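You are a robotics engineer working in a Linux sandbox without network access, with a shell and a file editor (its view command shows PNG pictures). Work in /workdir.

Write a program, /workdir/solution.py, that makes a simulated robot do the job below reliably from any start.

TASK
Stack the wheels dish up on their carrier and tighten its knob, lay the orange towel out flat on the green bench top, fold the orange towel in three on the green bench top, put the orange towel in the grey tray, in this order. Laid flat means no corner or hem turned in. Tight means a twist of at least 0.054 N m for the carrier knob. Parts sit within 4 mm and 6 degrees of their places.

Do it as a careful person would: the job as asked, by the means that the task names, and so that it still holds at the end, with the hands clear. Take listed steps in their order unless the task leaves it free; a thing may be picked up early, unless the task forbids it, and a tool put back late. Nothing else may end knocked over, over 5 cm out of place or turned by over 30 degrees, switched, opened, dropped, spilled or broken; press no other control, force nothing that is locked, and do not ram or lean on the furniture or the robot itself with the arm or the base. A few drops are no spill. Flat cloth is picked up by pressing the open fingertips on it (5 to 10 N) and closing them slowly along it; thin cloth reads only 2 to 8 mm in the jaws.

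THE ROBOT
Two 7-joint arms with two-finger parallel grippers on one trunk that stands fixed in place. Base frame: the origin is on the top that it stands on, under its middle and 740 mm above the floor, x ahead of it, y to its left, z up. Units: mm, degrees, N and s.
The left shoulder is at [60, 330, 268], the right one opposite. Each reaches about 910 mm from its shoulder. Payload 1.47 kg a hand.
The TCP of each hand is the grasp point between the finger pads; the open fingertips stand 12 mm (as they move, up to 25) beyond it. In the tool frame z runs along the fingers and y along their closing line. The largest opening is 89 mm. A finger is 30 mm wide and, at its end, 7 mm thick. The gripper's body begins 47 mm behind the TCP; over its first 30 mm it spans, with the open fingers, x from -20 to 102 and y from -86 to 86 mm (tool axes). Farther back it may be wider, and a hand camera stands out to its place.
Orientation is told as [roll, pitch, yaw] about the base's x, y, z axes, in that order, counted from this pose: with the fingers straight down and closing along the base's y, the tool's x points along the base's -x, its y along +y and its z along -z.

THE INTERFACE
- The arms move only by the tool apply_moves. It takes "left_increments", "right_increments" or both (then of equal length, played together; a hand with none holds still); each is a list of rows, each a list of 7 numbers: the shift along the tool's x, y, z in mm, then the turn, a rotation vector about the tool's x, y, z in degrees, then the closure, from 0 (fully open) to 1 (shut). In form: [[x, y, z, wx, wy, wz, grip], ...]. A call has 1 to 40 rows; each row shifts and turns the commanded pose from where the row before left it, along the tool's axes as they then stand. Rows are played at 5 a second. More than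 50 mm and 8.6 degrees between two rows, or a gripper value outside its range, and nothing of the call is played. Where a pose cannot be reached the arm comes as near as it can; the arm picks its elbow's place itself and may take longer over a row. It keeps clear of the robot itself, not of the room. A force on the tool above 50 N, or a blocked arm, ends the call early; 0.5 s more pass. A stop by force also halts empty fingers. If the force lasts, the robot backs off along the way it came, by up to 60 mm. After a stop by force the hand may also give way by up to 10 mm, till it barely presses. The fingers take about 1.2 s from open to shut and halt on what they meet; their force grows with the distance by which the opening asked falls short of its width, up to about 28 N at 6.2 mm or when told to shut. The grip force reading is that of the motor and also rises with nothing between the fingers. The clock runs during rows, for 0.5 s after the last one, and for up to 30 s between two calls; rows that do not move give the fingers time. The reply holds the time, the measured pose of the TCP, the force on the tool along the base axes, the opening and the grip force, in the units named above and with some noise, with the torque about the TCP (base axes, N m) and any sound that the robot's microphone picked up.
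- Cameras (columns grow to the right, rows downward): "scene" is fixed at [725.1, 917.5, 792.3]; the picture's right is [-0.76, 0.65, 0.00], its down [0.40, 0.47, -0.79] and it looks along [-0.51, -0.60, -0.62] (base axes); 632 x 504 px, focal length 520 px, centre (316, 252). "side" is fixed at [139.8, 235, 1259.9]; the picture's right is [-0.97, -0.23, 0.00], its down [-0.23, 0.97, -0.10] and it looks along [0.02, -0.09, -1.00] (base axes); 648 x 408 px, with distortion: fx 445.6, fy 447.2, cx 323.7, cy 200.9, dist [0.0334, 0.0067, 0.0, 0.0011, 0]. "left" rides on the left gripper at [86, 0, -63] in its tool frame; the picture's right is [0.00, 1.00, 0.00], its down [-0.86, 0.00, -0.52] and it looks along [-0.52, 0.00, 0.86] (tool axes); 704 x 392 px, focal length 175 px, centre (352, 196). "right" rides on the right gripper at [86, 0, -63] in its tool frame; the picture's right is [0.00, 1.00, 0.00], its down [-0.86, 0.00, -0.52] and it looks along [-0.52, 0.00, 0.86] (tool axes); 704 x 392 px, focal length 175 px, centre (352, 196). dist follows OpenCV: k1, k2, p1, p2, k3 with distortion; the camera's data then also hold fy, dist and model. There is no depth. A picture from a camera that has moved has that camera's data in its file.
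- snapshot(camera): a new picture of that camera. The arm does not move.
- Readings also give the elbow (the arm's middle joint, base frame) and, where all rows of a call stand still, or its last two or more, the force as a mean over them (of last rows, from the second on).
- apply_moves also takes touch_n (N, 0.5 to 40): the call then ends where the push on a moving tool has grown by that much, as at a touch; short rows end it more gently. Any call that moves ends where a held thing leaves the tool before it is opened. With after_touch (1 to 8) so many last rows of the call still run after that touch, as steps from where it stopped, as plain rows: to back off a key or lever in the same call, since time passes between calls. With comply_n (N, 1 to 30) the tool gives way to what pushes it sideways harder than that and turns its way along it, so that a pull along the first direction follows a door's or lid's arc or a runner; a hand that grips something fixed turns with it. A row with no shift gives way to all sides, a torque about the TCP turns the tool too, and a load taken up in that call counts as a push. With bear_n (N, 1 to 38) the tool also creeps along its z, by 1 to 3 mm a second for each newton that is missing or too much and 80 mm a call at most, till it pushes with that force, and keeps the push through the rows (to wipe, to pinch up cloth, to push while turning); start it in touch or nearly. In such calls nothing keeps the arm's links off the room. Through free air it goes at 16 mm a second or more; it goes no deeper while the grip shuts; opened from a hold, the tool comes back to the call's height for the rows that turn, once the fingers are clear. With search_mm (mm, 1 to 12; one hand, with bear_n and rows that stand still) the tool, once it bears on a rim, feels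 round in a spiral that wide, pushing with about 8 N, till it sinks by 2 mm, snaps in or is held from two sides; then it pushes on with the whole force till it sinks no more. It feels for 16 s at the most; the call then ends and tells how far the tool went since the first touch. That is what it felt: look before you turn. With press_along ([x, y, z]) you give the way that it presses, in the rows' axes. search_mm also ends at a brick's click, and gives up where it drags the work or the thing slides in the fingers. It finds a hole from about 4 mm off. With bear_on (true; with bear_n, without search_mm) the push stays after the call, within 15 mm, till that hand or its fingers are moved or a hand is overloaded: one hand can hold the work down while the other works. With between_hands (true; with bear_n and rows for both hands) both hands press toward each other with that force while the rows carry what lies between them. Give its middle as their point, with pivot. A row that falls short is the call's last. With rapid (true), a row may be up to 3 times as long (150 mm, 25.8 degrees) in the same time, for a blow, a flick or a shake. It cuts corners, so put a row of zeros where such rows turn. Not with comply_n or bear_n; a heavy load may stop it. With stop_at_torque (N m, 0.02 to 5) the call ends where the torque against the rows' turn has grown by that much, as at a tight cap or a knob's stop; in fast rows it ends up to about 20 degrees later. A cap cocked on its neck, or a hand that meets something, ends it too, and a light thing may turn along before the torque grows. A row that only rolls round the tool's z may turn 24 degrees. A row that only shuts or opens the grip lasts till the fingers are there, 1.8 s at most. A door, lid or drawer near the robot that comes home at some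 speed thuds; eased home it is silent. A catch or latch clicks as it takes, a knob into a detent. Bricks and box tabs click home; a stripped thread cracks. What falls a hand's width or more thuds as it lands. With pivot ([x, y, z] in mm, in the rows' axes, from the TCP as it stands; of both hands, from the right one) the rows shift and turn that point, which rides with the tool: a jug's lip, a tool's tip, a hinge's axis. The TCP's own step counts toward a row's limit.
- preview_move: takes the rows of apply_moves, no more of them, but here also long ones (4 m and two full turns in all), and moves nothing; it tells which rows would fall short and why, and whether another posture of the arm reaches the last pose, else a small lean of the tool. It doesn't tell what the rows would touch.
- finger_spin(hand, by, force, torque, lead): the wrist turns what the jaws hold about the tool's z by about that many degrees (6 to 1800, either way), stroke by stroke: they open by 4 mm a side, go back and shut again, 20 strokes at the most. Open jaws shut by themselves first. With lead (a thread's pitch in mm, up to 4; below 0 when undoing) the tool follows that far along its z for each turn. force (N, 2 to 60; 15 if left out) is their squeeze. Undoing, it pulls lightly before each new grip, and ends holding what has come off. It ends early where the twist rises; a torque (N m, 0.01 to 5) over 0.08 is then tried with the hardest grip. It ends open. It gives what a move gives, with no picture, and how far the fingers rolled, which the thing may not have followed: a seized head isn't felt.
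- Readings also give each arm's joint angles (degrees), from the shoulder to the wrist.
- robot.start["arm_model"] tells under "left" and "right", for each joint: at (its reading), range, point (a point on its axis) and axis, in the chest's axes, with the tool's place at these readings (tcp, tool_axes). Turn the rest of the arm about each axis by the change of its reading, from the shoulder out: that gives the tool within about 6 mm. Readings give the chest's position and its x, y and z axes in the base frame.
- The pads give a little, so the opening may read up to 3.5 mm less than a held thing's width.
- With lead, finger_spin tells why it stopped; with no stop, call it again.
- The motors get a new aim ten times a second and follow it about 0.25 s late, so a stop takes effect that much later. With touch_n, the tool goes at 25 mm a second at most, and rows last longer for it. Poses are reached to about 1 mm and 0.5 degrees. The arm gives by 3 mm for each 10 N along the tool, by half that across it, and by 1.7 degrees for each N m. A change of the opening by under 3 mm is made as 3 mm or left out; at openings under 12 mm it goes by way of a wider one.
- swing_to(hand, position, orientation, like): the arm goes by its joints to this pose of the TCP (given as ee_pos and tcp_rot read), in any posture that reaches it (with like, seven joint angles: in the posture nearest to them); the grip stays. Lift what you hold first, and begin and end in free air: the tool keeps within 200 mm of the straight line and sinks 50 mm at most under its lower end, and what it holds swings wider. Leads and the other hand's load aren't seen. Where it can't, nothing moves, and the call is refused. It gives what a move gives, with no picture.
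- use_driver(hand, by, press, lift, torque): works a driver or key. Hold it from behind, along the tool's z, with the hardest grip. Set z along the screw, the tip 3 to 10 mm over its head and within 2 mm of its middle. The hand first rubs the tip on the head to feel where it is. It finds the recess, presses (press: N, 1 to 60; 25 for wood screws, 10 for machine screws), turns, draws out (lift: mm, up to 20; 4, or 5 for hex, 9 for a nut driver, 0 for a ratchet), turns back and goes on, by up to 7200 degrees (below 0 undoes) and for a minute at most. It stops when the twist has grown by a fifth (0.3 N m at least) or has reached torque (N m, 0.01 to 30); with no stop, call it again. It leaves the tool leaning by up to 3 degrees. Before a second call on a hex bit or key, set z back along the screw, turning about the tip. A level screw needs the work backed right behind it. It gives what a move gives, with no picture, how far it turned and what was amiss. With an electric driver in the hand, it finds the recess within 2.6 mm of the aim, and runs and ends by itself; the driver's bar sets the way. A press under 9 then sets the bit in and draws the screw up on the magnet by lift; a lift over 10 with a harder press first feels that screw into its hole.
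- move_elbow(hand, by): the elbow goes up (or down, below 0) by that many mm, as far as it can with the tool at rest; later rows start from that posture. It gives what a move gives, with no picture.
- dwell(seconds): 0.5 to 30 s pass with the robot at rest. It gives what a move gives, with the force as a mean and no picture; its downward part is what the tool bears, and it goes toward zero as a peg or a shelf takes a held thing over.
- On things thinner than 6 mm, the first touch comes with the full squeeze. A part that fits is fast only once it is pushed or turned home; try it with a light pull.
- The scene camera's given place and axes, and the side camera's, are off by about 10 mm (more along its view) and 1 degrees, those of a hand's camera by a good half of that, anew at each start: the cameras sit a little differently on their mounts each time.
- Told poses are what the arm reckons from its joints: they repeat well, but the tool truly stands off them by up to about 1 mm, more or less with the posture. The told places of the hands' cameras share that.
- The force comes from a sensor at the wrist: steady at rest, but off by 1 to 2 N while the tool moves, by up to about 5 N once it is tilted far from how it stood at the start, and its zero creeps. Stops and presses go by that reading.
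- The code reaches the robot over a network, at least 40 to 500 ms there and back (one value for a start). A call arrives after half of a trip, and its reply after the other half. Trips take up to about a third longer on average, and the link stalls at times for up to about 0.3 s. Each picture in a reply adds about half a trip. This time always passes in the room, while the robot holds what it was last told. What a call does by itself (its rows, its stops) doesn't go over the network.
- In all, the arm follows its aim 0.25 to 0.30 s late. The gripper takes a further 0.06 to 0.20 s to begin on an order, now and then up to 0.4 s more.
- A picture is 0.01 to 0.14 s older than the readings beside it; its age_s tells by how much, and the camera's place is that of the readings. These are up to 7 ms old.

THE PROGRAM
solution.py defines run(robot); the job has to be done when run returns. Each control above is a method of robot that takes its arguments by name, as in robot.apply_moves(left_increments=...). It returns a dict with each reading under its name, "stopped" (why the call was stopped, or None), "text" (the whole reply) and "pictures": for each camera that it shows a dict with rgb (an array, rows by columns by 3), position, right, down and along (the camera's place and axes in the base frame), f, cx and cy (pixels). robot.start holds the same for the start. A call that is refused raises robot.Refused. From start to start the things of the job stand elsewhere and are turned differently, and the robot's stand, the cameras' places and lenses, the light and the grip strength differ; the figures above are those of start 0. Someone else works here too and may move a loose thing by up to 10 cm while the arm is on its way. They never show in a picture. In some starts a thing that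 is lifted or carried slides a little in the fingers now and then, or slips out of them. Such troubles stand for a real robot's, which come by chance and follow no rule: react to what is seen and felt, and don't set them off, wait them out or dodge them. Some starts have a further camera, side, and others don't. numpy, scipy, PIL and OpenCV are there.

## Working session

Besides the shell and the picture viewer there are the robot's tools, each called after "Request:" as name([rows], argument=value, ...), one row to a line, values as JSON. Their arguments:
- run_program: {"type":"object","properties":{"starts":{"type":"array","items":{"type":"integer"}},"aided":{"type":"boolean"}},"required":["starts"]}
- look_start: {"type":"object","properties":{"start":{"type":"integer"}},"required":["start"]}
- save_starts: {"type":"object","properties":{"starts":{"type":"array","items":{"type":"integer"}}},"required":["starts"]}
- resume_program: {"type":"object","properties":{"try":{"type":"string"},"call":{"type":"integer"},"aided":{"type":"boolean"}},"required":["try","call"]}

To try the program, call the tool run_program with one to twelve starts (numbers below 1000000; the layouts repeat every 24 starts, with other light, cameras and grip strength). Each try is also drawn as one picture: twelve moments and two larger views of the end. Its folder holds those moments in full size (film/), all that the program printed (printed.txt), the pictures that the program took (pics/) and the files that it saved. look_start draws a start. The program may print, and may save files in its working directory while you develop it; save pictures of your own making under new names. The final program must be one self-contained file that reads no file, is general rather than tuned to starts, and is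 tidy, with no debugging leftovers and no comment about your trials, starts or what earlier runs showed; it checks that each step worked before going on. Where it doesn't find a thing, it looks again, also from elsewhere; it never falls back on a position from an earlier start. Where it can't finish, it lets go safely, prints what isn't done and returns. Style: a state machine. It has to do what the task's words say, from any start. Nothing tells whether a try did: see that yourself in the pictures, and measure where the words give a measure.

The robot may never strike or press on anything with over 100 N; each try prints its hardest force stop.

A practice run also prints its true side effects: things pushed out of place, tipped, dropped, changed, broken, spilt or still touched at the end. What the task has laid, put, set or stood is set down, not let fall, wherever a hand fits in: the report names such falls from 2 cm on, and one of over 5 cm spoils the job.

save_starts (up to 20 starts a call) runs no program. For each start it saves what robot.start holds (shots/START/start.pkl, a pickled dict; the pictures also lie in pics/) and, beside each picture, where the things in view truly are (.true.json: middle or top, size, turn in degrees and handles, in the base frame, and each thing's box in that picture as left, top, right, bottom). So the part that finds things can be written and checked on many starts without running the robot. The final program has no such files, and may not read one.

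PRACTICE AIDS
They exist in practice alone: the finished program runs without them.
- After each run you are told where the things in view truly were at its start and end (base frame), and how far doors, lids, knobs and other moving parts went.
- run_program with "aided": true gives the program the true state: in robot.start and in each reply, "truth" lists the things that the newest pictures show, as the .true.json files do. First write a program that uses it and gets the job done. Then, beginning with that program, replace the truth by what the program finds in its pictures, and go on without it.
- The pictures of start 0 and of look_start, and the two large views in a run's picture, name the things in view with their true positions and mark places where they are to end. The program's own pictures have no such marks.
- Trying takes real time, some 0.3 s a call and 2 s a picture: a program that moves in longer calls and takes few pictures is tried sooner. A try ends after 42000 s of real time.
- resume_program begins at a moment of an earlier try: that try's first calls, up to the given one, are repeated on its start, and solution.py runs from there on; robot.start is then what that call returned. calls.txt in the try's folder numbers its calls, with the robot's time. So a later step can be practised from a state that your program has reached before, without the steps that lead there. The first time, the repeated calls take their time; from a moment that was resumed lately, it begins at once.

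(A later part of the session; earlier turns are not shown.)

```bash
cd /workdir; cat src/a_core.py
```

```text
"""Stack the wheels on their carrier and tighten its knob, then lay the towel out flat, fold it
in three and put it in the tray.

Units are mm, degrees and N, in the base frame. A pose is [x, y, z, heading, lean_x, lean_y]: the
TCP, the compass direction of the hand's camera side, and how far the wrist leans along x and y.
"""
import math
from collections import Counter, namedtuple
from enum import Enum, auto
from itertools import product

import cv2
import numpy as np
from scipy.optimize import least_squares
from scipy.spatial.transform import Rotation

# The robot.
HANDS = ("left", "right")
OTHER = {"left": "right", "right": "left"}
SIDE = {"left": 1.0, "right": -1.0}
SHOULDER = {"left": np.array([60.0, 330.0, 268.0]), "right": np.array([60.0, -330.0, 268.0])}
UPPER_ARM, FOREARM, WRIST_OFFSET, HAND_LENGTH = 297.7, 351.2, 76.0, 247.0
SHOULDER_HOUSING = 88.0  # how far its middle stands out to the inner side of the arm
WRIST_SPAN = (142.0, 638.0)  # least and greatest distance from the shoulder to the wrist
ROLL_LIMIT = 165.0
ELBOW_SWING_LIMIT = 120.0  # sideways from its highest place
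WOUND_UP = 80.0  # twist of the upper arm beyond which raising the elbow no longer undoes it
ELBOW_BACK_LIMIT = -100.0  # there is a wall behind the robot
OPEN = 88.9
CAMERA = (92.0, 0.0, -72.0)  # middle of a hand camera's housing, in the tool frame

# The things.
WHEEL_COUNT, WHEEL_RADIUS, WHEEL_HEIGHT = 4, 28.0, 26.0
HUB_RADIUS, HUB_HEIGHT = 22.5, 25.5
KNOB_RADIUS, KNOB_HEIGHT, KNOB_NECK, THREAD_PITCH = 14.5, 18.0, 5.0, 1.25
FOOT_RADIUS, FOOT_HEIGHT, ROD_TOP = 45.0, 14.0, 127.0
STACK_TOP = FOOT_HEIGHT + WHEEL_COUNT * WHEEL_HEIGHT
TOWEL_LENGTH, TOWEL_WIDTH = 356.0, 254.0
TRAY_LENGTH, TRAY_WIDTH, TRAY_HEIGHT, TRAY_FLOOR = 330.0, 200.0, 25.0, 4.0


class Setback(Exception):
    """A step went wrong in a way that is worth another attempt."""


class NoWay(Setback):
    """No clear way was found for an arm, and nothing has moved."""


# ---------------------------------------------------------------------------------- geometry

def wrap(angle, period=360.0):
    return (angle + period / 2) % period - period / 2


def length(vector):
    return np.linalg.norm(vector, axis=-1)


def unit(vector):
    return vector / np.maximum(length(vector), 1e-9)[..., None]


def compass(angle):
    return np.stack([np.cos(np.radians(angle)), np.sin(np.radians(angle))], axis=-1)


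def bearing(vector):
    return np.degrees(np.arctan2(vector[..., 1], vector[..., 0]))


def turned(points, angle):
    return np.asarray(points) @ np.array([compass(angle), compass(angle + 90)])


def azimuth(hand, point):
    return bearing(point[..., :2] - SHOULDER[hand][:2])


def at_height(point, z):
    return np.array([point[0], point[1], z], float)


def shifted(pose, shift):
    """The pose moved by an (x, y) or (x, y, z) shift."""
    moved = np.array(pose, float)
    moved[..., :len(shift)] += shift
    return moved


def raised(pose, by):
    return shifted(pose, (0.0, 0.0, by))


def axes_of(pose):
    """The tool's axes, as columns, for one pose or an array of them."""
    flat = np.reshape(pose, (-1, 6))
    cos, sin = compass(flat[:, 3]).T
    zero = np.zeros(len(flat))
    upright = np.stack([cos, sin, zero, sin, -cos, zero, zero, zero, zero - 1], -1).reshape(-1, 3, 3)
    lean = Rotation.from_rotvec(np.stack([-flat[:, 5], flat[:, 4], zero], -1), degrees=True)
    return (lean.as_matrix() @ upright).reshape(np.shape(pose)[:-1] + (3, 3))


def pose_of(position, axes):
    up = -axes[:, 2]
    lean = unit(up[:2]) * math.degrees(math.atan2(length(up[:2]), up[2]))
    side = Rotation.from_rotvec([lean[1], -lean[0], 0.0], degrees=True).apply(axes[:, 0])
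    return np.array([*position, bearing(side), *lean])


def pose_holding(point, offset, heading, lean=(0.0, 0.0)):
    """The pose(s) at which the tool-frame point `offset` lies at `point`."""
    shape = np.broadcast_shapes(np.shape(point)[:-1], np.shape(heading), np.shape(lean)[:-1])
    pose = np.zeros(shape + (6,))
    pose[..., 3], pose[..., 4:] = heading, lean
    pose[..., :3] = point - point_on(pose, offset)
    return pose


def point_on(pose, offset):
    """Where the tool-frame point `offset` lies at this pose."""
    return pose[..., :3] + (axes_of(pose) @ np.asarray(offset, float)[..., None])[..., 0]


def offset_of(pose, point):
    return axes_of(pose).T @ (point - pose[:3])


def tip_length(opening):
    """How far the fingertips stand beyond the TCP; they swing out on 55 mm links."""
    return math.sqrt(55.0 ** 2 - (opening / 2 - 9.0) ** 2) - 30.0


def resampled(path, count):
    """`count` evenly numbered points along a sequence of poses or points."""
    path = np.asarray(path, float)
    where = np.linspace(0, len(path) - 1, count)
    return np.stack([np.interp(where, np.arange(len(path)), column) for column in path.T], -1)


# --------------------------------------------------------------------------- room for the arms

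class Block(namedtuple("Block", "centre radius top half angle", defaults=((0.0, 0.0), 0.0))):
    """An upright obstacle: a rectangle with the given half sides, grown by a radius."""

    def gap(self, points):
        """Distance in plan from the points to the outline, negative inside."""
        along = compass(self.angle)
        x, y = points[..., 0] - self.centre[0], points[..., 1] - self.centre[1]
        u = np.abs(x * along[0] + y * along[1]) - self.half[0]
        v = np.abs(y * along[0] - x * along[1]) - self.half[1]
        return corner_distance(u, v) - self.radius

    def distance(self, points):
        return corner_distance(self.gap(points), points[..., 2] - self.top)


def corner_distance(u, v):
    return np.hypot(np.maximum(u, 0), np.maximum(v, 0)) + np.minimum(np.maximum(u, v), 0)


TRUNK = [Block((0.0, 0.0), 26.0, 1500.0), Block((0.0, 0.0), 48.0, 100.0),
         Block((-12.0, 0.0), 4.0, 130.0, (78.0, 26.0))]
PEDESTALS = [Block(SHOULDER[hand][:2], radius, top) for hand in HANDS
             for radius, top in ((50.0, 320.0), (64.0, 12.0))]


def hand_balls(opening, load):
    """Balls [x, y, z, radius] in the tool frame that cover the hand, its camera and a round load."""
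    y, z = opening / 2, tip_length(opening)
    balls = [(*CAMERA, 28), (58, 0, -103, 18), (-48, 0, -105, 30),
             (0, 0, -145, 48), (0, 0, -200, 48), (0, 0, -250, 50)] + ([(0, 0, 19, load)] if load else [])
    for s in (-1, 1):
        balls += [(8, s * (y + 4), z - 7, 7), (-8, s * (y + 4), z - 7, 7), (0, s * (y + 7), z - 30, 15),
                  (0, s * (y + 20), z - 58, 22), (0, s * 25, -85, 38)]
    return np.array(balls, float)


def posture(hand, pose, axes):
    """Wrist and elbow of the elbow-up posture, and the mm that it has to spare of reach and from the wall."""
    shoulder, tool_z = SHOULDER[hand], axes[..., 2]
    heel = pose[..., :3] - HAND_LENGTH * tool_z
    outward = unit((heel - shoulder) * [1, 1, 0])
    wrist = heel - WRIST_OFFSET * unit(outward - (outward * tool_z).sum(-1, keepdims=True) * tool_z)
    span, ahead = length(wrist - shoulder), ((wrist - shoulder) * outward).sum(-1)
    bend = np.arccos(np.clip((UPPER_ARM ** 2 + span ** 2 - FOREARM ** 2) / (2 * UPPER_ARM * span), -1, 1))
    rise = (np.arctan2(wrist[..., 2] - shoulder[2], ahead) + bend)[..., None]
    elbow = shoulder + UPPER_ARM * (np.cos(rise) * outward + np.sin(rise) * [0, 0, 1])
    from_wall = wall_gap(elbow, SIDE[hand] * outward[..., 1])
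    return wrist, elbow, np.minimum.reduce([span - WRIST_SPAN[0], WRIST_SPAN[1] - span, ahead - 110.0, from_wall - 5.0])


def wall_gap(elbow, facing):
    """Room between the wall and the elbow. The forearm's housing stands far out on one side of it, and the
    upper arm's less far on the other; `facing` is the cosine between the forearm's side and the wall's."""
    return elbow[..., 0] - np.maximum(30.0 * np.abs(facing), 85.0 * facing - 20.0) - ELBOW_BACK_LIMIT


class Body:
    """One arm as a set of balls, at a pose or an array of poses."""

    def __init__(self, hand, pose, opening, load=0.0, first_joint=None):
        self.hand, self.pose = hand, pose
        axes, balls = axes_of(pose), hand_balls(opening, load)
        wrist, elbow, self.spare = posture(hand, pose, axes)
        self.span = length(wrist - SHOULDER[hand])
        outer_side = SIDE[hand] * unit(np.cross([0, 0, 1], wrist - SHOULDER[hand]))
        housing = -outer_side if first_joint is None else np.append(compass(-SIDE[hand] * (first_joint + 90.0)), 0.0)
        links = [wrist + 60.0 * outer_side, SHOULDER[hand] + SHOULDER_HOUSING * housing]
        links += [wrist + t * (elbow - wrist) for t in (0.0, 0.25, 0.5, 0.75, 1.0)]
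        links += [elbow + t * (SHOULDER[hand] - elbow) for t in (0.3, 0.6, 1.0)]
        self.in_hand = len(balls)
        self.centres = np.concatenate([pose[..., None, :3] + balls[:, :3] @ np.swapaxes(axes, -1, -2),
                                       np.stack(links, -2)], -2)
        self.radii = np.concatenate([balls[:, 3], [55, 62, 58, 58, 58, 62, 68, 62, 62, 75]])

    def roll(self):
        """How far the last joint may be turned; a sideways lean turns it, the more so with an inward one."""
        ahead, lean = azimuth(self.hand, self.centres[..., 5, :]), self.pose[..., 4:]
        outward, sideways = (lean * compass(ahead)).sum(-1), (lean * compass(ahead + 90.0)).sum(-1)
        upright = self.pose[..., 3] - ahead
        return np.maximum(np.abs(upright), np.abs(upright - sideways * np.clip(1.0 - 0.05 * outward, 0.7, 2.5)))

    def room(self, blocks):
        """The least margin at each pose: of reach, of wrist roll and to the obstacles."""
        count = self.in_hand
        hand, radii = self.centres[..., :count, :], self.radii[:count]
        margins = [self.spare, ROLL_LIMIT - self.roll(),
                   hand[..., 0, 2] - radii[0], (hand[..., 0] - radii).min(-1) - ELBOW_BACK_LIMIT + 50.0,
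                   (length(hand - SHOULDER[self.hand]) - radii).min(-1) - 90.0]
        other_arm = Block(SHOULDER[OTHER[self.hand]][:2], 76.0, 600.0)
        margins += [(block.distance(self.centres) - self.radii).min(-1) for block in TRUNK]
        margins += [(block.distance(hand) - radii).min(-1) for block in [other_arm, *PEDESTALS, *blocks]]
        return np.minimum.reduce(margins)

    def gap_to(self, other):
        apart = length(self.centres[..., :, None, :] - other.centres[..., None, :, :])
        return (apart - self.radii[:, None] - other.radii).min((-1, -2))


def arc(hand, start, goal, bulge, delay):
    """Poses from start to goal that go round the shoulder rather than past it. A `delay` over 1 puts off the roll."""
    def polar(pose):
        angle = azimuth(hand, pose)
        return [angle, length(pose[:2] - SHOULDER[hand][:2]), pose[2], pose[3] - angle,
                pose[4:] @ compass(angle), pose[4:] @ compass(angle + 90)]

    count = 2 + int(max(length(goal[:3] - start[:3]) / 55.0, length(goal[3:] - start[3:]) / 20.0, bulge / 20.0))
    angle, reach, z, roll, out, across = resampled([polar(start), polar(goal)], count).T
    part = np.linspace(0.0, 1.0, count)
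    reach = reach + bulge * np.sin(math.pi * part)
    roll = roll[0] + (roll[-1] - roll[0]) * part / (part + delay * (1.0 - part))
    lean = compass(angle) * out[:, None] + compass(angle + 90) * across[:, None]
    return np.column_stack([SHOULDER[hand][:2] + compass(angle) * reach[:, None], z, angle + roll, lean])


def within_reach(hand, point, nearest, farthest):
    """The point, moved along the line from the shoulder until it lies at a fitting distance."""
    away = point[:2] - SHOULDER[hand][:2]
    return SHOULDER[hand][:2] + unit(away) * np.clip(length(away), nearest, farthest)


def routes(hand, start, goal):
    """Ways from start to goal, the shortest first."""
    for level in (0.0, 125.0, 205.0, 280.0):
        if 0.0 < level <= min(start[2], goal[2]):
            continue
        for nearest in (300.0, 0.0)[level == 0.0:]:
            first, last = (np.array([*within_reach(hand, pose, nearest, math.inf), level, *pose[3:]])
                           if pose[2] < level else pose for pose in (start, goal))
            climb = resampled([start, first], 1 + math.ceil(length(first - start) / 55.0))
            sink = resampled([last, goal], 1 + math.ceil(length(last - goal) / 55.0))
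            for delay, bulge in product((1.0, 5.0, 0.2), (0.0, 80.0, 160.0, -80.0)):
                yield np.concatenate([climb[:-1], arc(hand, first, last, bulge, delay), sink[1:]])


# ------------------------------------------------------------------------------------ motion

class Linkage:
    """Foresees how an arm's joints follow the tool, each step with the least change of angles."""

    def __init__(self, hand, model, chest):
        self.hand, self.rest, self.axes = hand, np.array(model["at"]), unit(np.array(model["axis"]))
        self.points = np.array(model["point"]) + chest
        self.tcp, self.tool_axes = np.array(model["tcp"]) + chest, np.array(model["tool_axes"]).T

    def frames(self, angles):
        """A point on each joint's axis, these axes, the TCP and the tool's axes."""
        turn, shift, points, axes = np.eye(3), np.zeros(3), [], []
        joints = Rotation.from_rotvec(self.axes * (angles - self.rest)[:, None], degrees=True).as_matrix()
        for point, axis, joint in zip(self.points, self.axes, joints):
            points.append(turn @ point + shift)
            axes.append(turn @ axis)
            turn, shift = turn @ joint, shift + turn @ (point - joint @ point)
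        return np.array(points), np.array(axes), turn @ self.tcp + shift, turn @ self.tool_axes

    def clear_steps(self, angles, poses):
        """How many steps the arm can take along the poses: with its elbow at ease, and with it off the wall."""
        angles, gaps, asides, twists = np.array(angles, float), [], [], []
        for pose, goal in zip(poses, axes_of(poses)):
            for part in (0.34, 0.5, 1.0):
                points, axes, tcp, tool_axes = self.frames(angles)
                lack = np.concatenate([pose[:3] - tcp, Rotation.from_matrix(goal @ tool_axes.T).as_rotvec()])
                rates = np.vstack([np.cross(axes, tcp - points).T, axes.T])
                angles += part * np.degrees(np.linalg.pinv(rates) @ lack).clip(-30.0, 30.0)
            points, axes = self.frames(angles)[:2]
            elbow, wrist = points[[3, 5], :2] - SHOULDER[self.hand][:2]
            gaps.append(wall_gap(points[3], -SIDE[self.hand] * axes[3, 0]))
            asides.append(abs(elbow @ turned(unit(wrist), 90.0)))
            twists.append(abs(angles[2]))
        gaps, asides, twists = np.array([gaps, asides, twists])
        cramped = (gaps < min(0.0, gaps[0] - 5.0)) | (asides > max(ELBOW_SWING_LIMIT, asides[0] + 40.0))
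        if twists[0] < WOUND_UP < twists.max():
            cramped[1:] |= twists[1:] > 0.6 * WOUND_UP
        at_wall = gaps < np.minimum(np.where(np.arange(len(gaps)) > 1, -10.0, -28.0), gaps[0] - 2.0)
        return [np.append(barred, True).argmax() - 1 for barred in (cramped, at_wall)]


class Arms:
    """Moves the two arms by poses in the base frame and keeps their latest readings."""

    def __init__(self, robot):
        self.robot, self.reading = robot, robot.start
        self.linkage = {hand: Linkage(hand, robot.start["arm_model"][hand], robot.start["chest position"])
                        for hand in HANDS}
        self.aim = {hand: self.pose(hand) for hand in HANDS}
        self.opening = {hand: self.width(hand) for hand in HANDS}
        self.was_hindered = False  # on the last way through free air; the next one is then felt out slowly

    def pose(self, hand):
        turn = Rotation.from_euler("xyz", self.reading[hand + "_tcp_rot"], degrees=True)
        pose = pose_of(self.reading[hand + "_ee_pos"], turn.as_matrix() * [-1, 1, -1])
        by_joint = azimuth(hand, pose) + SIDE[hand] * self.joints(hand)[6]
        pose[3] = by_joint + wrap(pose[3] - by_joint)
        return pose

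    def joints(self, hand):
        return self.reading[hand + "_joint angles"]

    def width(self, hand):
        return float(np.clip(self.reading[hand + "_gripper_width"], 0.0, OPEN))

    def force(self, hand):
        return np.array(self.reading.get(hand + "_mean force", self.reading[hand + "_contact_force"]))

    def holds(self, hand):
        return self.opening[hand] == 0.0 and self.width(hand) > 1.15

    def body(self, hand):
        return Body(hand, self.aim[hand], self.width(hand), first_joint=self.joints(hand)[0])

    def note(self, reply, hands=()):
        """Take in a reply. A hand that was stopped or fell short goes on from where it is."""
        self.reading = reply
        for hand in hands:
            pose = self.pose(hand)
            if reply["stopped"] or length(pose - self.aim[hand]) > 8.0:
                self.aim[hand] = pose
        return reply["stopped"]

    def take_over(self, reply, hand):
        """Go on from wherever a built-in skill has left the hand."""
        self.reading = reply
        self.aim[hand] = self.pose(hand)

    def rest(self, seconds):
        self.note(self.robot.dwell(seconds=seconds))

    def follow(self, paths, opening=None, step=40.0, turn=8.0, **options):
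        """Lead each hand through its poses, in step with the other. Returns why it stopped, or None.

        `opening` and `step` (mm a row) are one value, or one for each pose.
        """
        count = len(next(iter(paths.values())))
        steps = np.broadcast_to(step, count)
        tracks = {hand: [np.append(self.aim[hand], self.opening[hand])] for hand in paths}
        for index in range(count):
            goals = {hand: np.append(path[index], self.opening[hand] if opening is None
                                     else np.broadcast_to(opening, count)[index]) for hand, path in paths.items()}
            changes = [goals[hand] - tracks[hand][-1] for hand in paths]
            rows = max(max(length(c[:3]) / steps[index], length(c[3:6]) / turn) for c in changes)
            for hand, track in tracks.items():
                track.extend(resampled([track[-1], goals[hand]], max(1, math.ceil(rows - 1e-6)) + 1)[1:])
        return self.play({hand: np.array(track) for hand, track in tracks.items()}, options)

    def play(self, tracks, options):
        """Send the tracks in calls of up to 40 rows, raising an elbow where it would stray too far."""
        first, last, lifted = 0, len(next(iter(tracks.values()))) - 1, set()
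        while first < last:
            clear = {hand: self.linkage[hand].clear_steps(self.joints(hand), track[first:first + 41, :6])
                     for hand, track in tracks.items()}
            cramped = min(clear, key=clear.get)
            end = first + clear[cramped][0]
            if (cramped, first) in lifted:
                end = max(end, first + min(4, *(steps[1] for steps in clear.values())))
                if end == first:
                    return "there is no room for the elbow"
            if end > first:
                rows = {hand + "_increments": self.rows(track[first:end + 1]) for hand, track in tracks.items()}
                reply = self.robot.apply_moves(**rows, **options)
                for hand, track in tracks.items():
                    self.aim[hand], self.opening[hand] = track[end, :6].copy(), track[end, 6]
                if self.note(reply, tracks):
                    return reply["stopped"]
                if any(length(self.aim[hand][:3] - track[end, :3]) > 35.0 for hand, track in tracks.items()):
                    return "an arm fell short"
            if end < min(first + 40, last):
                lifted.add((cramped, end))
                self.note(self.robot.move_elbow(hand=cramped, by=250))
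            first = end
        return None

    @staticmethod
    def rows(track):
        axes = axes_of(track[:, :6])
        into_tool = np.swapaxes(axes[:-1], 1, 2)
        shifts = (into_tool @ np.diff(track[:, :3], axis=0)[..., None])[..., 0]
        turns = Rotation.from_matrix(into_tool @ axes[1:]).as_rotvec(degrees=True)
        closures = np.clip(1.0 - track[1:, 6] / OPEN, 0.0, 1.0)
        return np.column_stack([shifts, turns, closures]).round(4).tolist()

    def move(self, hand, *poses, **how):
        return self.follow({hand: poses}, **how)

    def grip(self, hand, opening):
        return self.move(hand, self.aim[hand], opening=opening)

    def swing(self, hand, pose, first_joint):
        """Go to an upright pose by the joints, with the first one at about this angle."""
        orientation = Rotation.from_matrix(axes_of(pose) * [-1, 1, -1]).as_euler("xyz", degrees=True)
        like = np.array([first_joint, 0.0, -SIDE[hand] * azimuth(hand, pose) - first_joint, 117.0, 0.0, 63.0, 0.0])
        reply = self.robot.swing_to(hand=hand, position=pose[:3].tolist(), orientation=orientation.tolist(), like=like.tolist())
        self.take_over(reply, hand)

    def settle(self, hand, pose):
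        """Go to a nearby pose in free air and work off what the arm lacks of it."""
        self.move(hand, pose, step=15.0)
        lack = pose - self.pose(hand)
        if length(lack[:2]) > 1.5 or length(lack[4:]) > 1.0:
            self.move(hand, self.aim[hand] + 0.7 * lack)

    def route(self, hand, goal, blocks, opening, load, other, apart):
        """The first way with room to spare that stays `apart` from the other arm, else the roomiest: (margin, poses)."""
        best = (-math.inf, None)
        for path in routes(hand, self.aim[hand], goal):
            body = Body(hand, resampled(path, 3 * len(path) - 2), opening, load)
            room = body.room(blocks)
            margin = min(room.min() - min(room[0] - 2.0, room[-1] - 2.0, 12.0), body.gap_to(other).min() - apart)
            if margin > best[0]:
                best = (margin, path)
            if margin >= 0.0:
                break
        return best

    def stages(self, goals, blocks, opening, load):
        """The paths to the goals: both hands at once where they keep apart, else one after the other."""
        wide = {hand: max(self.width(hand), opening or 0.0) for hand in HANDS}
        now = {hand: self.body(hand) for hand in HANDS}
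        then = {hand: Body(hand, goals[hand], wide[hand]) if hand in goals else now[hand] for hand in HANDS}
        apart = min(now["left"].gap_to(now["right"]), then["left"].gap_to(then["right"]), 45.0) - 4.0

        def way(hand, bodies):
            return self.route(hand, goals[hand], blocks, wide[hand], load, bodies[OTHER[hand]], apart)

        late = {hand: way(hand, then) for hand in goals}
        count = max(len(path) for _, path in late.values())
        stages = [{hand: resampled(path, count) for hand, (_, path) in late.items()}]
        margin = min(margin for margin, _ in late.values())
        if len(goals) == 2:
            gaps = Body("left", stages[0]["left"], wide["left"]).gap_to(Body("right", stages[0]["right"], wide["right"]))
            if gaps.min() < apart or margin < 0.0:
                early = {hand: way(hand, now) for hand in HANDS}
                lead = max(HANDS, key=lambda hand: min(early[hand][0], late[OTHER[hand]][0]))
                margin = min(early[lead][0], late[OTHER[lead]][0])
                stages = [{lead: early[lead][1]}, {OTHER[lead]: late[OTHER[lead]][1]}]
        if margin < -12.0:
            raise NoWay("there is no clear way for the arm")
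        return stages

    def travel(self, goals, blocks, opening=None, load=0.0):
        """Bring one hand or both through free air to their goals."""
        pace = dict(step=28.0, turn=8.4) if load else dict(rapid=True, step=70.0, turn=23.0)
        pace = dict(step=12.0, turn=4.0, touch_n=12.0) if self.was_hindered else pace
        for stage in self.stages(goals, blocks, opening, load) if goals else []:
            self.was_hindered = True
            stopped = self.follow({hand: [*path[1:], path[-1]] for hand, path in stage.items()}, opening, **pace)
            if stopped:
                raise Setback(stopped)
            for hand in stage:
                if length(self.pose(hand) - goals[hand]) > 8.0:
                    self.move(hand, goals[hand], step=15.0, turn=4.0, touch_n=12.0)
                if length(self.pose(hand) - goals[hand]) > 8.0:
                    raise Setback(f"the {hand} arm fell short of its goal")
            self.was_hindered = False
```

```bash
cd /workdir; cat src/c_cell.py; cat tmp/x13.py
```

```text
# ------------------------------------------------------------------------- what is on the bench

HEADINGS = np.arange(-150.0, 151.0, 7.5)  # counted from the direction in which the arm points
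MID_BENCH = np.array([340.0, 0.0])
SLOPES_IN_VIEW = (-0.92, 0.26)  # of a hand camera's rays, toward its side
PARKED, ASIDE = 46.0, 70.0  # how far an arm turns outward to wait, and to make way for the other


def upright_over(hand, point, z, roll=0.0):
    return np.array([point[0], point[1], z, azimuth(hand, point) + roll, 0.0, 0.0])


def parked(hand):
    return upright_over(hand, SHOULDER[hand][:2] + 430.0 * compass(PARKED * SIDE[hand]), 240.0)


def aside(hand):
    return upright_over(hand, SHOULDER[hand][:2] + 465.0 * compass(ASIDE * SIDE[hand]), 240.0)


class Cell:
    """What is known of the things on the bench, and the means to look at them again."""

    def __init__(self, robot):
        self.robot, self.arms, self.hand_eye = robot, Arms(robot), HandEye()
        self.bench = self.carrier = self.knob = self.tray = self.towel = None
        self.wheels, self.missed_pinches, self.stacked, self.surveys = [], [], 0, 0

    def look(self, hand):
        return View(self.robot.snapshot(camera=hand)["pictures"][hand], self.hand_eye.mount[hand])

    def blocks(self, but=None):
        """The rigid things as obstacles, but for the one at the given place."""
        blocks = [Block(wheel, WHEEL_RADIUS, WHEEL_HEIGHT) for wheel in self.wheels]
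        if self.knob is not None:
            blocks.append(Block(self.knob, KNOB_RADIUS, KNOB_HEIGHT))
        if self.carrier is not None:
            blocks += [Block(self.carrier, FOOT_RADIUS, FOOT_HEIGHT),
                       Block(self.carrier, WHEEL_RADIUS, hub_level(self.stacked)),
                       Block(self.carrier, KNOB_RADIUS, STACK_TOP + KNOB_HEIGHT)]
        if self.tray is not None:
            blocks += tray_walls(self.tray)
        return [block for block in blocks if but is None or length(block.centre - but) > 1.0]

    def clearance(self, points):
        """How far the points lie from the bench's edge and from all that stands on it."""
        blocks = self.blocks() + TRUNK + PEDESTALS + ([] if self.tray is None else [tray_outline(self.tray)])
        return np.minimum.reduce([block.gap(points) for block in blocks] + [self.bench.margin(points)])

    def floor(self, point):
        return TRAY_FLOOR if self.tray is not None and tray_outline(self.tray).gap(point) < 0.0 else 0.0

    def misses_at(self, point):
        return sum(length(point - miss) < 12.0 for miss in self.missed_pinches)

    def is_waiting(self, hand):
        return min(length(self.arms.aim[hand] - pose) for pose in (parked(hand), aside(hand))) < 10.0

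    def go(self, goals, **how):
        """Bring the hands to their goals, by way of their waiting places if they hinder each other."""
        self.unwind(goals)
        try:
            self.go_straight(goals, **how)
        except NoWay:
            self.park(load=how.get("load", 0.0))
            self.go_straight(goals, **how)

    def go_straight(self, goals, **how):
        """A hand without a goal goes to wait at the side, and goes first if the other comes near its shoulder."""
        idle = {hand: parked(hand) for hand in HANDS if hand not in goals and not self.is_waiting(hand)}
        for hand, goal in goals.items():
            if OTHER[hand] not in goals and length(goal[:2] - SHOULDER[OTHER[hand]][:2]) < 300.0:
                self.arms.travel(idle, self.blocks(), **how)
                self.make_way(hand, goal[None])
                idle = {}
        self.arms.travel({**idle, **goals}, self.blocks(), **how)

    def park(self, **how):
        self.arms.travel({hand: parked(hand) for hand in HANDS if not self.is_waiting(hand)}, self.blocks(), **how)

    def unwind(self, hands):
        """Bring back to its plain posture an arm that has wound up about its upper link."""
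        arms = self.arms
        wound = [hand for hand in hands if abs(arms.joints(hand)[2]) > (45.0 if self.is_waiting(hand) else WOUND_UP)]
        if wound and not any(map(arms.holds, HANDS)):
            self.park()
            for hand in wound:
                print("DEV unwind", hand, round(arms.joints(hand)[2]))
                arms.swing(hand, parked(hand), -PARKED)

    def make_way(self, hand, poses):
        """Turn the housing on the waiting arm's shoulder away if this hand comes close to it at these poses."""
        arms, waiting = self.arms, OTHER[hand]
        margins = np.minimum(Body(hand, poses, arms.width(hand)).gap_to(arms.body(waiting)) - 35.0,
                             length(poses[:, :2] - SHOULDER[waiting][:2]) - 250.0)
        toward = SIDE[waiting] * azimuth(waiting, poses[margins.argmin()])
        first_joint = -90.0 - toward + (95.0 if toward > -30.0 else -95.0)
        if margins.min() < 0.0 and self.is_waiting(waiting) and abs(arms.joints(waiting)[0] - first_joint) > 25.0:
            print("DEV make way", waiting, round(first_joint))
            arms.swing(waiting, aside(waiting), first_joint)

    def free_hands(self):
        """Set down whatever the hands hold, open them and draw them up clear of the things."""
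        arms = self.arms
        arms.rest(1.0)
        lowered = {hand: [raised(arms.aim[hand], min(30.0 - arms.aim[hand][2], 0.0))] for hand in HANDS if arms.holds(hand)}
        if lowered:
            arms.follow(lowered, step=5.0, touch_n=5.0)
        for hand in HANDS:
            aim = arms.aim[hand]
            arms.move(hand, aim, raised(aim, np.clip(175.0 - aim[2], 0.0, 70.0)),
                      opening=min(arms.width(hand) + 24.0, OPEN), step=20.0)

    def look_down_on(self, points, z, ahead=0.0, hands=HANDS):
        """Get the points into one picture, with their middle about `ahead` of the TCP on the camera's side."""
        middle, options = np.mean(points, axis=0), []
        for hand in hands:
            poses = np.array([upright_over(hand, within_reach(hand, middle + shift, 300.0, 640.0), z, roll)
                              for shift in level_grid((-120, -120), (161, 121), 40.0, 0.0).reshape(-1, 3)[:, :2] for roll in HEADINGS])
            side, present = compass(poses[:, 3]), self.arms.aim[hand]
            slopes = (((points - poses[:, None, :2]) * side[:, None]).sum(-1) - CAMERA[0]) / (z - CAMERA[2])
            score = (np.minimum(Body(hand, poses, self.arms.width(hand)).room(self.blocks()), 20.0)
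                     - 80.0 * np.abs(slopes - np.clip(slopes, *SLOPES_IN_VIEW)).max(1)
                     - 0.06 * length(poses[:, :2] + ahead * side - middle)
                     - 0.02 * np.abs(poses[:, 3] - present[3]) - 0.003 * length(poses[:, :2] - present[:2])
                     - 10.0 * (length(poses[:, :2] - SHOULDER[OTHER[hand]][:2]) < 250.0))
            options.append((score.max(), hand, poses[score.argmax()]))
        _, hand, pose = max(options, key=lambda option: option[0])
        self.go({hand: pose})
        return self.look(hand)

    def survey(self):
        """Look over the whole bench, each time from other places."""
        ahead, roll = [(365.0, 0.0), (330.0, 90.0), (430.0, -45.0)][self.surveys % 3]
        self.surveys += 1
        pictures = []
        for middle in (165.0, -165.0):
            self.go({hand: np.array([ahead, middle + 285.0 * SIDE[hand], 320.0, roll * SIDE[hand], 0.0, 0.0])
                     for hand in HANDS}, opening=OPEN)
            pictures += [(hand, self.look(hand).picture) for hand in HANDS]
        self.take_stock(pictures)
        for hand in reversed(HANDS):
            if self.wheels and not self.hand_eye.is_known(hand):
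                self.calibrate(hand)
                self.take_stock(pictures)

    def take_stock(self, pictures):
        views = [View(picture, self.hand_eye.mount[hand]) for hand, picture in pictures]
        self.bench = Bench(views)

        def best_first(finder):
            found = [(fit, view) for view in views for fit in finder(view, self.bench)]
            found.sort(key=lambda pair: length(pair[0].centre - pair[1].position[:2]) - 400.0 * pair[0].share)
            return [fit for fit, _ in found]

        self.carrier = next((fit.centre for fit in best_first(find_carriers)), None)
        self.knob = next((fit.centre for fit in best_first(find_knobs)), None)
        self.towel = next((fit.centre for fit in best_first(find_towels)), None)
        self.tray = next(iter(best_first(find_trays)), self.tray)
        self.wheels = []
        for fit in best_first(self.loose_hubs):
            if all(length(fit.centre - wheel) > 45.0 for wheel in self.wheels):
                self.wheels.append(fit.centre)

    def loose_hubs(self, view, bench):
        fits = find_hubs(view, bench)
        if self.carrier is None or not self.stacked:
            return fits
        top = view.on_plane(view.project(at_height(self.carrier, hub_level(self.stacked))), HUB_HEIGHT)
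        return [fit for fit in fits if length(fit.centre - top) > 35.0]

    def calibrate(self, hand):
        wheel = min(self.wheels, key=lambda wheel: length(wheel - (380.0, 130.0 * SIDE[hand])))
        over = within_reach(hand, np.maximum(wheel, (290.0, -np.inf)), 330.0, 620.0)
        for z, roll in ((250.0, 0.0), (165.0, 110.0), (165.0, 0.0), (165.0, -110.0)):
            self.go({hand: upright_over(hand, over, z, roll)})
            view = self.look(hand)
            self.hand_eye.learn(hand, view, self.loose_hubs(view, self.bench))

    def see_wheel(self, hand, near):
        """Where the wheel that was last seen at `near` lies now, and by how many quarter turns it has toppled."""
        view = self.look(hand)
        self.hand_eye.learn(hand, view, self.loose_hubs(view, self.bench))
        view = View(view.picture, self.hand_eye.mount[hand])
        self.wheels = [wheel for wheel in self.wheels if length(wheel - near) > 1.0]
        fresh = [fit.centre for fit in self.loose_hubs(view, self.bench) if length(fit.centre - near) < 150.0
                 and all(length(fit.centre - wheel) > WHEEL_RADIUS for wheel in self.wheels)]
        if not fresh:
            raise Setback("the wheel is not where it was")
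        self.wheels.append(min(fresh, key=lambda place: length(place - near)))
        return self.wheels[-1], wheel_topple(view, self.wheels[-1])

    def see_knob(self, hand, near):
        view = self.look(hand)
        self.knob = min((fit.centre for fit in find_knobs(view, self.bench)), key=lambda place: length(place - near), default=None)
        if self.knob is None:
            raise Setback("the knob is not where it was")
        quarters = knob_topple(view, self.knob)
        if quarters == 2:
            self.knob = fit_knob(view, self.knob, -KNOB_NECK).centre
        return self.knob, quarters

    def forget(self, place):
        """Take the loose part at this place off the plan of the bench."""
        self.wheels = [wheel for wheel in self.wheels if length(wheel - place) > 1.0]
        if self.knob is not None and length(self.knob - place) < 1.0:
            self.knob = None

    def look_at_tray(self):
        """Look down on the tray and note where it stands now; returns the view."""
        if self.tray is None:
            raise Setback("the tray is not in view")
        view = self.look_down_on(oblong_corners(Oblong(*self.tray[:2], TRAY_LENGTH, TRAY_WIDTH), -40.0), 260.0)
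        fits = find_trays(view, self.bench)
        if not fits:
            raise Setback("the tray is not where it was")
        self.tray = fits[0]
        return view

    def notice_moves(self, view):
        """Follow the tray and the carrier where the view shows them well away from where they stood."""
        for fit in find_trays(view, self.bench):
            if self.tray is None or view.is_above(fit.centre) and 12.0 < length(fit.centre - self.tray.centre) < 130.0:
                print("DEV tray moved", self.tray, fit)
                self.tray = fit
        places = [fit.centre for fit in find_carriers(view, self.bench) if view.is_above(fit.centre)]
        nearest = min(places, key=lambda place: length(place - self.carrier), default=self.carrier)
        if 15.0 < length(nearest - self.carrier) < 130.0:
            print("DEV carrier moved", self.carrier, nearest)
            self.carrier = nearest

    def see_carrier(self, view):
        """Note where the carrier stands now; tell whether it is in the view."""
        fits = [fit_foot(view, self.carrier)]
        if not is_foot(view, fits[0], 0.45):
            fits = find_carriers(view, self.bench)
        if fits:
            self.carrier = min(fits, key=lambda fit: length(fit.centre - self.carrier)).centre
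        return bool(fits)
def _T(robot,label=''):
    t=[t for t in robot.snapshot(camera='left').get('truth') or [] if t['name']=='orange towel'] or [t for t in robot.snapshot(camera='scene').get('truth') or [] if t['name']=='orange towel']
    C=np.array(t[0]['own_corners'])[:,:2]; print('X',label,robot.n,np.round([length(C[1]-C[0]),length(C[1]-C[2]),length(C[3]-C[2]),length(C[3]-C[0])]),t[0]['own_corners'][1],t[0]['top_z'],t[0]['lies_open']); return C
def _poke(job,inset,run,force,opening,turn=0.0):
    cell,tw=job.cell,job.towel; tw.see_towel(); C=_T(job.robot,'before')
    out=bearing(unit(C[2]-C[3])+unit(C[0]-C[3])); near=tw.outline.points[length(tw.outline.points-C[1])<40]; d=near@compass(out); tip=near[d>d.max()-2.5].mean(0)
    point=tip-inset*compass(out); way=out+180+turn
    clasp=max((plan_clasp(cell,{hand:Hold(point,way+90)}) for hand in HANDS),key=lambda c:c.score); print('X',tip.round(),clasp.score,clasp.poses)
    print('X',clasp.press(tw.outline,opening,force)); clasp.shift(run*compass(way),step=4.0); clasp.shift((0.,0.),(0.,0.,70.),step=20.); cell.look(next(iter(clasp.holds))); _T(job.robot,'poked')

def _close(job):
    cell=job.cell; C=_T(job.robot,'close'); 
    for roll in (0.,-70.):
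        h=azimuth('right',C[1])+roll-60; p=C[1]-62*compass(h); cell.go({'right':np.array([*p,60.,h,0,0])},opening=0.0); job.cell.arms.move('right',np.array([*p,32.,h,0,0]),step=10.); cell.look('right'); print('X pic',job.robot.n); job.cell.arms.move('right',np.array([*p,80.,h,0,0]))


def _brush(job,k=1,start=34.0,run=34.0,high=2.5):
    cell,tw=job.cell,job.towel; tw.see_towel(); C=_T(job.robot,'before')
    out=bearing(unit(C[(k+1)%4]-C[(k+2)%4])+unit(C[k-1]-C[(k+2)%4])); near=tw.outline.points[length(tw.outline.points-C[k])<40]; d=near@compass(out); tip=near[d>d.max()-2.5].mean(0)
    point=tip-start*compass(out)
    clasp=max((plan_clasp(cell,{hand:Hold(point,out+90)}) for hand in HANDS),key=lambda c:c.score); print('X',tip.round(),clasp.score)
    clasp.press(tw.outline,0.0,3.0); clasp.shift((0.,0.,high+1.0),step=4.); clasp.shift(run*compass(out),step=4.0); clasp.shift((0.,0.,-high),step=2.); clasp.bear_down(6.0); job.cell.arms.rest(2.0)
    clasp.shift((0.,0.),(0.,0.,70.),step=20.); cell.look(next(iter(clasp.holds))); _T(job.robot,'brushed')
def _flip(job,hem):
    tw=job.towel; tw.see_towel(); tw.next_hem=compass(hem); tw.spreads=[]; tw.flaws=[1,1]; job.step(State.LIFT_TOWEL); tw.lay_side*=-1; job.step(State.LAY_TOWEL)
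    job.step(State.CHECK_TOWEL); _T(job.robot,'laid')
def _run(robot):
    job,state=_resumed(robot); tw=job.towel
    _flip(job,324.); _brush(job); job.step(State.CHECK_TOWEL)
    job.step(State.SMOOTH_TOWEL); job.step(State.CHECK_TOWEL); _T(robot,'dragged')
    _flip(job,144.); job.step(State.SMOOTH_TOWEL); job.step(State.CHECK_TOWEL); _T(robot,'end')
```

```bash
cd /workdir; sed -n 230,447p src/b_vision.py; sed -n 1,40p src/d_wheels.py
```

```text
    red = view.sample(view.red, places, 0.0)
    around = cv2.morphologyEx(red, cv2.MORPH_CLOSE, cv2.getStructuringElement(cv2.MORPH_ELLIPSE, (19, 19)))
    light = cv2.GaussianBlur(red / (around + 1.0), (0, 0), 2.0)
    beyond, beside = turned(places.reshape(-1, 3)[light.argmin(), :2] - centre, -bearing(centre - view.position[:2]))
    print("DEV bore", np.round([beyond, beside], 1), light.min().round(2))
    if light.min() > 0.7 or abs(beside) > 2.0 or not -3.0 < beyond < 4.5:
        return 1
    return 2 if beyond > 0.7 else 0


def is_foot(view, fit, least_share):
    green = ring_share(view, view.bench_mask(), fit.centre, FOOT_RADIUS - 9.0, FOOT_HEIGHT / 2)
    return fit.share > least_share and -3.5 < fit.grown < 1.5 and green < 0.17 and view.shows(at_height(fit.centre, 0.0))


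def count_stack(view, carrier):
    """How many wheels are on the carrier, by the level at which a hub fits over its foot."""
    misfits = [4.0]
    for count in range(1, WHEEL_COUNT + 1):
        fit = fit_hub(view, carrier, hub_level(count))
        seen = fit.share > 0.45 and ring_share(view, view.hub_mask(), fit.centre, 19.0, hub_level(count)) > 0.4
        misfits.append(0.5 * length(fit.centre - carrier) + abs(fit.grown) if seen else math.inf)
    return int(np.argmin(misfits))


def hangs_askew(view, carrier, count):
    """Whether a hub shows about where the top one of so many belongs, but not as a level circle."""
    fit = fit_hub(view, carrier, hub_level(count))
    is_there = ring_share(view, view.hub_mask(), carrier, 12.0, hub_level(count) + 5.0) > 0.6
    print("DEV hub", round(fit.share, 2), round(fit.grown, 1), length(fit.centre - carrier).round(1), is_there)
    return is_there and (fit.share < 0.7 or fit.grown > 0.0 and fit.grown + length(fit.centre - carrier) > 3.2)


def hub_level(count):
    """Height of the top hub when so many wheels are on the carrier."""
    return FOOT_HEIGHT + (count - 1) * WHEEL_HEIGHT + HUB_HEIGHT


def shape_match(evidence, shape, cell):
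    """At each cell of a plan, the mean evidence within the shape less that just around it."""
    reach = cell * math.ceil((length(np.array(shape.half)) + shape.radius + 22.0) / cell)
    gap = shape.gap(level_grid((-reach, -reach), (reach + 1, reach + 1), cell, 0.0))
    inside, around = gap < 0, (gap >= 0) & (gap < 22.0)
    return cv2.filter2D(evidence, -1, inside / inside.sum() - around / around.sum(), borderType=cv2.BORDER_CONSTANT)


def find_carriers(view, bench):
    """Fits of the carrier's dark round foot, bare or under its wheels."""
    cell = 3.0
    grid = level_grid(bench.low, bench.high, cell, 0.0)
    dark = view.dark_mask()
    covered = np.minimum(view.sample(dark, grid, 0.0), view.sample(dark, grid + [0, 0, FOOT_HEIGHT], 0.0))
    match = shape_match(covered * (bench.margin(grid) > 0), Block((0, 0), FOOT_RADIUS - 2.0, 0.0), cell)
    places = list(grid[(match == cv2.dilate(match, np.ones((15, 15)))) & (match > 0.55) & view.shows(grid)][:12])
    places += [fit.centre for count in range(WHEEL_COUNT) for fit in find_hubs(view, bench, hub_level(count + 1))]
    fits = [fit_foot(view, place) for place in places
            if min(block.gap(place) for block in TRUNK + PEDESTALS) > FOOT_RADIUS - 10]
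    return [fit for fit in fits if is_foot(view, fit, 0.57)]


def find_towels(view, bench):
    fits = []
    for patch in blobs(view.towel_mask(), 300):
        points = view.on_plane(patch, 10.0)
        points = points[bench.margin(points) > 0]
        if len(points) > len(patch) / 2 and cv2.contourArea(cv2.convexHull(points.astype(np.float32))) > 6000.0:
            fits.append(Fit(points.mean(0), 0.0, 0.0, min(len(points) / 8000.0, 1.0)))
    return fits


def tray_outline(tray):
    return Block(tray.centre, 0.0, TRAY_HEIGHT, (TRAY_LENGTH / 2, TRAY_WIDTH / 2), tray.angle)


def tray_walls(tray):
    sides = ((TRAY_LENGTH, TRAY_WIDTH), (TRAY_WIDTH, TRAY_LENGTH)) * 2
    return [Block(tray.centre + compass(tray.angle + 90.0 * index) * (across / 2 - 2.5), 3.0, TRAY_HEIGHT,
                  (2.5, along / 2), tray.angle + 90.0 * index) for index, (across, along) in enumerate(sides)]


def find_trays(view, bench):
    cell = 6.0
    grid = level_grid(bench.low, bench.high, cell, TRAY_HEIGHT - 5)
    grey = ~view.bench_mask() & (view.green > 40) & (np.abs(view.red - view.blue) < 0.3 * view.green)
    evidence = view.sample(grey + 0.6 * view.towel_mask() - view.bench_mask(), grid, 0.0) * (bench.margin(grid) > 0)
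    best = (-math.inf, None, None)
    for angle in np.arange(-90.0, 90.0, 4.0):
        match = shape_match(evidence, tray_outline(Fit((0, 0), angle, 0.0, 0.0)), cell)
        if match.max() > best[0]:
            best = (match.max(), grid.reshape(-1, 3)[match.argmax()], angle)
    fit = fit_prism(view, -150 * view.greenness() / (view.green + 20), oblong_rim(TRAY_LENGTH, TRAY_WIDTH),
                    (0.0, TRAY_HEIGHT), best[1], best[2], reach=20.0)
    return [fit] if best[0] > 1.1 and fit.share > 0.5 and abs(fit.grown) < 8.0 else []


Corner = namedtuple("Corner", "point inward angle arms merit index")
Oblong = namedtuple("Oblong", "centre angle length width")


def oblong_corners(oblong, inset=0.0):
    """Far left, far right, near left and near right corner, looking along the oblong's angle."""
    half = np.array([oblong.length, oblong.width]) / 2 - inset
    return oblong.centre + turned(np.array([(1, 1), (1, -1), (-1, 1), (-1, -1)]) * half, oblong.angle)


class Outline:
    """The towel's outline in plan, counterclockwise, as one view shows it."""

    STEP = 2.0

    def __init__(self, view, near, z=2.0):
        grid = level_grid(near - 330.0, near + 330.0, 1.0, z)
        mask = (view.sample(view.warmth(), grid, -1.0) > 0.12).astype(np.uint8)
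        loops = cv2.findContours(mask, cv2.RETR_EXTERNAL, cv2.CHAIN_APPROX_NONE)[0]
        loop = max(loops, key=cv2.contourArea, default=None)
        if loop is None or cv2.contourArea(loop) < 6000.0:
            raise Setback("the towel is not where it was")
        closed = np.concatenate([loop[:1, 0], loop[::-1, 0]]) + grid[0, 0, :2]
        run = np.concatenate([[0.0], np.cumsum(length(np.diff(closed, axis=0)))])
        points = np.stack([np.interp(np.arange(0.0, run[-1], self.STEP), run, axis) for axis in closed.T], -1)
        self.points = (np.roll(points, 1, 0) + 2 * points + np.roll(points, -1, 0)) / 4
        self.area = cv2.contourArea(loop)
        self.is_whole = view.shows(np.column_stack([points, np.full(len(points), z)])).all()
        centre, sides, angle = cv2.minAreaRect(self.points.astype(np.float32))
        self.box = Oblong(np.array(centre), wrap(angle + 90.0 * (sides[1] > sides[0]), 180.0), max(sides), min(sides))

    def depth(self, point):
        """How far inside the outline the point lies."""
        return cv2.pointPolygonTest(self.points.astype(np.float32), tuple(map(float, point[:2])), True)

    def tip(self, way):
        """The point that lies farthest along the bearing."""
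        return self.points[(self.points @ compass(way)).argmax()]

    def bluntness(self, way):
        """How far the tip along this diagonal falls short of the square corner that its two sides would make."""
        near = self.points[length(self.points - self.tip(way)) < 60.0] - self.tip(way)
        return sum((near @ compass(way + turn)).max() for turn in (-45.0, 45.0)) / math.sqrt(2.0)

    def shortfalls(self, one, two):
        """How far the outline falls short of the straight line between two of its points, all along it."""
        return np.array([-self.depth(point) for point in resampled([one, two], 25)])

    def is_still_in(self, view, near):
        """Whether a later view shows this outline around the given point."""
        points = level_grid(near - 48.0, near + 49.0, 6.0, 2.0).reshape(-1, 3)
        depths = np.array([self.depth(point) for point in points])
        parallax = 8.0 if self.area > 0.85 * self.box.length * self.box.width else 18.0
        telling = view.shows(points) & (np.abs(depths) > parallax)
        cloth = view.sample(view.towel_mask(), points, 0.0) > 0.5
        return cloth[telling & (depths > 0)].sum() >= 0.75 * (telling & (depths > 0)).sum() and (
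            cloth[telling & (depths < 0)].sum() <= 0.3 * (telling & (depths < 0)).sum())

    def corners(self):
        """The tips of the outline; their merit is near 1 where they look like a corner of the cloth."""
        points = self.points
        turn = wrap(bearing(np.roll(points, -9, 0) - points) - bearing(points - np.roll(points, 9, 0)))
        peaks = (turn > 32.0) & (turn == np.max([np.roll(turn, by) for by in range(-8, 9)], axis=0))
        corners = []
        for index in np.flatnonzero(peaks):
            sides = [points[(index + way * np.arange(2, 46)) % len(points)] for way in (1, -1)]
            arms = [unit(side[10] - side[1]) for side in sides]
            straight = [self.straight_run(side) for side in sides]
            angle = (bearing(arms[1]) - bearing(arms[0])) % 360.0
            merit = math.exp(-((angle - 88.0) / 26.0) ** 2) * (0.3 + 0.4 * min(straight) + 0.3 * max(straight))
            corners.append(Corner(points[index], compass(bearing(arms[0]) + angle / 2), angle, arms, merit, index))
        return corners

    @staticmethod
    def straight_run(side):
        """The part of a stretch of outline that runs straight from its start."""
        for end in range(4, len(side)):
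            if np.abs((side[:end] - side[0]) @ turned(unit(side[end] - side[0]), 90.0)).max() > 2.5:
                return end / len(side)
        return 1.0


class HandEye:
    """Works out how the hand cameras really sit, from hubs seen from several poses."""

    SPREAD = np.array([6.0, 6.0, 8.0, 0.8, 0.8, 0.8])

    def __init__(self):
        self.mount = {hand: np.zeros(6) for hand in HANDS}
        self.marks = {hand: [] for hand in HANDS}
        self.sightings = {hand: [] for hand in HANDS}

    def is_known(self, hand):
        return len(self.sightings[hand]) >= 2 * len(self.marks[hand]) + 2

    def learn(self, hand, view, fits):
        marks = self.marks[hand]
        for fit in fits:
            if fit.share < 0.85:
                continue
            gate = (0.03 if self.is_known(hand) else 0.12) * length(at_height(fit.centre, 0) - view.position)
            gaps = [length(mark - fit.centre) for mark in marks] + [gate]
            index = int(np.argmin(gaps))
            if index == len(marks):
                marks.append(fit.centre)
            pixel = view.project(at_height(fit.centre, HUB_HEIGHT))
            self.sightings[hand].append((index, *told_place(view.picture), pixel))
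        if len(self.sightings[hand]) > len(marks):
            self.solve(hand, view)

    def solve(self, hand, lens):
        index, positions, axes, pixels = (np.array(column) for column in zip(*self.sightings[hand]))

        def misses(unknowns):
            places, turns = mounted(positions, axes, unknowns[:6])
            hubs = np.column_stack([unknowns[6:].reshape(-1, 2)[index], np.full(len(index), HUB_HEIGHT)])
            local = ((hubs - places)[:, None] @ turns)[:, 0]
            miss = (lens.middle + lens.focal * local[:, :2] / local[:, 2:] - pixels) / (0.25 + 40.0 / local[:, 2:])
            return np.concatenate([miss.ravel(), unknowns[:6] / self.SPREAD])

        guess = np.concatenate([self.mount[hand], np.ravel(self.marks[hand])])
        answer = least_squares(misses, guess, loss="soft_l1", f_scale=2.0, max_nfev=25).x
        self.mount[hand], self.marks[hand] = answer[:6], list(answer[6:].reshape(-1, 2))


# ------------------------------------------------------------------------- the wheels and knob

class State(Enum):
    SURVEY = auto()
    CHECK_CARRIER = auto()
    PICK_PART = auto()
    TURN_OVER = auto()
    SET_ASIDE = auto()
    BRING_OVER_ROD = auto()
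    THREAD_WHEEL = auto()
    TAKE_OFF_WHEEL = auto()
    START_KNOB = auto()
    TIGHTEN_KNOB = auto()
    CHECK_TOWEL = auto()
    LIFT_TOWEL = auto()
    LAY_TOWEL = auto()
    SMOOTH_TOWEL = auto()
    FOLD_TOWEL = auto()
    SCOOP_TOWEL = auto()
    STOW_TOWEL = auto()
    CHECK_TRAY = auto()
    FREE_HANDS = auto()
    DONE = auto()


# A kind of part: its size, where its middle lies in the jaws, and how wide they open round it.
Part = namedtuple("Part", "name radius height offset opening mask")
WHEEL = Part("wheel", WHEEL_RADIUS, WHEEL_HEIGHT, (-1.0, 0.0, 18.5), OPEN, View.hub_mask)
KNOB = Part("knob", KNOB_RADIUS, KNOB_HEIGHT, (0.0, 0.0, 20.0), 62.0, View.knob_mask)
Grasp = namedtuple("Grasp", "part hand tilt")

ROD_CLEARING_TILT = 22.0  # lets the rod pass the palm while the lower two wheels go down
ANY_TILT = (0.0, 11.0, -12.0, ROD_CLEARING_TILT, -25.0, 32.0)
BORE_LEVEL = ROD_TOP - 22.0  # of a wheel's underside, when the rod has passed its hollow back and meets the dish
KNOB_TORQUE = 0.08
KNOB_GRIP_LEVEL = STACK_TOP + 32.0  # keeps the fingertips off the top wheel
THREAD_TURNS = 6.3
TURNING_TILTS = np.linspace(-52.0, 33.0, 5)
```

```bash
cd /workdir; cat dev/tale.py | head -40; python3 dev/tale.py 031 202 | cut -c1-220 | tail -60
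```

```text
"""tale.py RUN starts: one compact line per towel cycle"""
import sys,re
for s in sys.argv[2:]:
    out=[];on=False
    for l in open(f'/workdir/runs/{sys.argv[1]}_start{s}/log.txt'):
        w=re.sub(r'[\[\],]',' ',l).split()
        if not w: continue
        if w[0]!='DEV': out.append('{'+l.strip()[:70]+'}'); continue
        k=w[1]
        if k=='CHECK_TOWEL' and not on: on=True; out.append('@%s'%w[3])
        if k=='LIFT_TOWEL': out.append('|#'+w[2])
        elif k=='outline' and on: out.append('%d'%float(w[7]))
        elif k=='widths': out.append(('' if len(w)==4 else 'one')+('miss' if min(map(float,w[2:]))<1.15 else ''))
        elif k=='site': out.append('s%d'%float(w[5]))
        elif k=='side' and w[2]=='flip': out.append('FLIP')
        elif k=='flat': out.append('(%d)'%round(float(w[4])))
        elif k=='drag': out.append('d%d'%float(w[3]))
        elif k=='FOLD_TOWEL': out.append('FOLD#'+w[2])
        elif k=='SCOOP_TOWEL': out.append('SC#'+w[2])
        elif k=='scoop': out.append('w'+w[2])
        elif k=='shape': out.append('%dx%d'%(float(w[2]),float(w[3])))
        elif k=='STOW_TOWEL': out.append('STOW#'+w[2])
        elif k in('tray','carrier') and w[2]=='moved': out.append(k+'-moved')
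    print(s,' '.join(filter(None,out)))
202 @323.5 36 |#148 {LIFT_TOWEL: stopped in row 5 (left hand): the held thing left the tool} s0 65 |#163 s120 55 |#201 s225 96 (7) d45 97 (-1) FOLD#265 47 261x238 |#277 one s0 44 |#290 s253 71 |#316 s234 {LAY_TOWEL: ther
```

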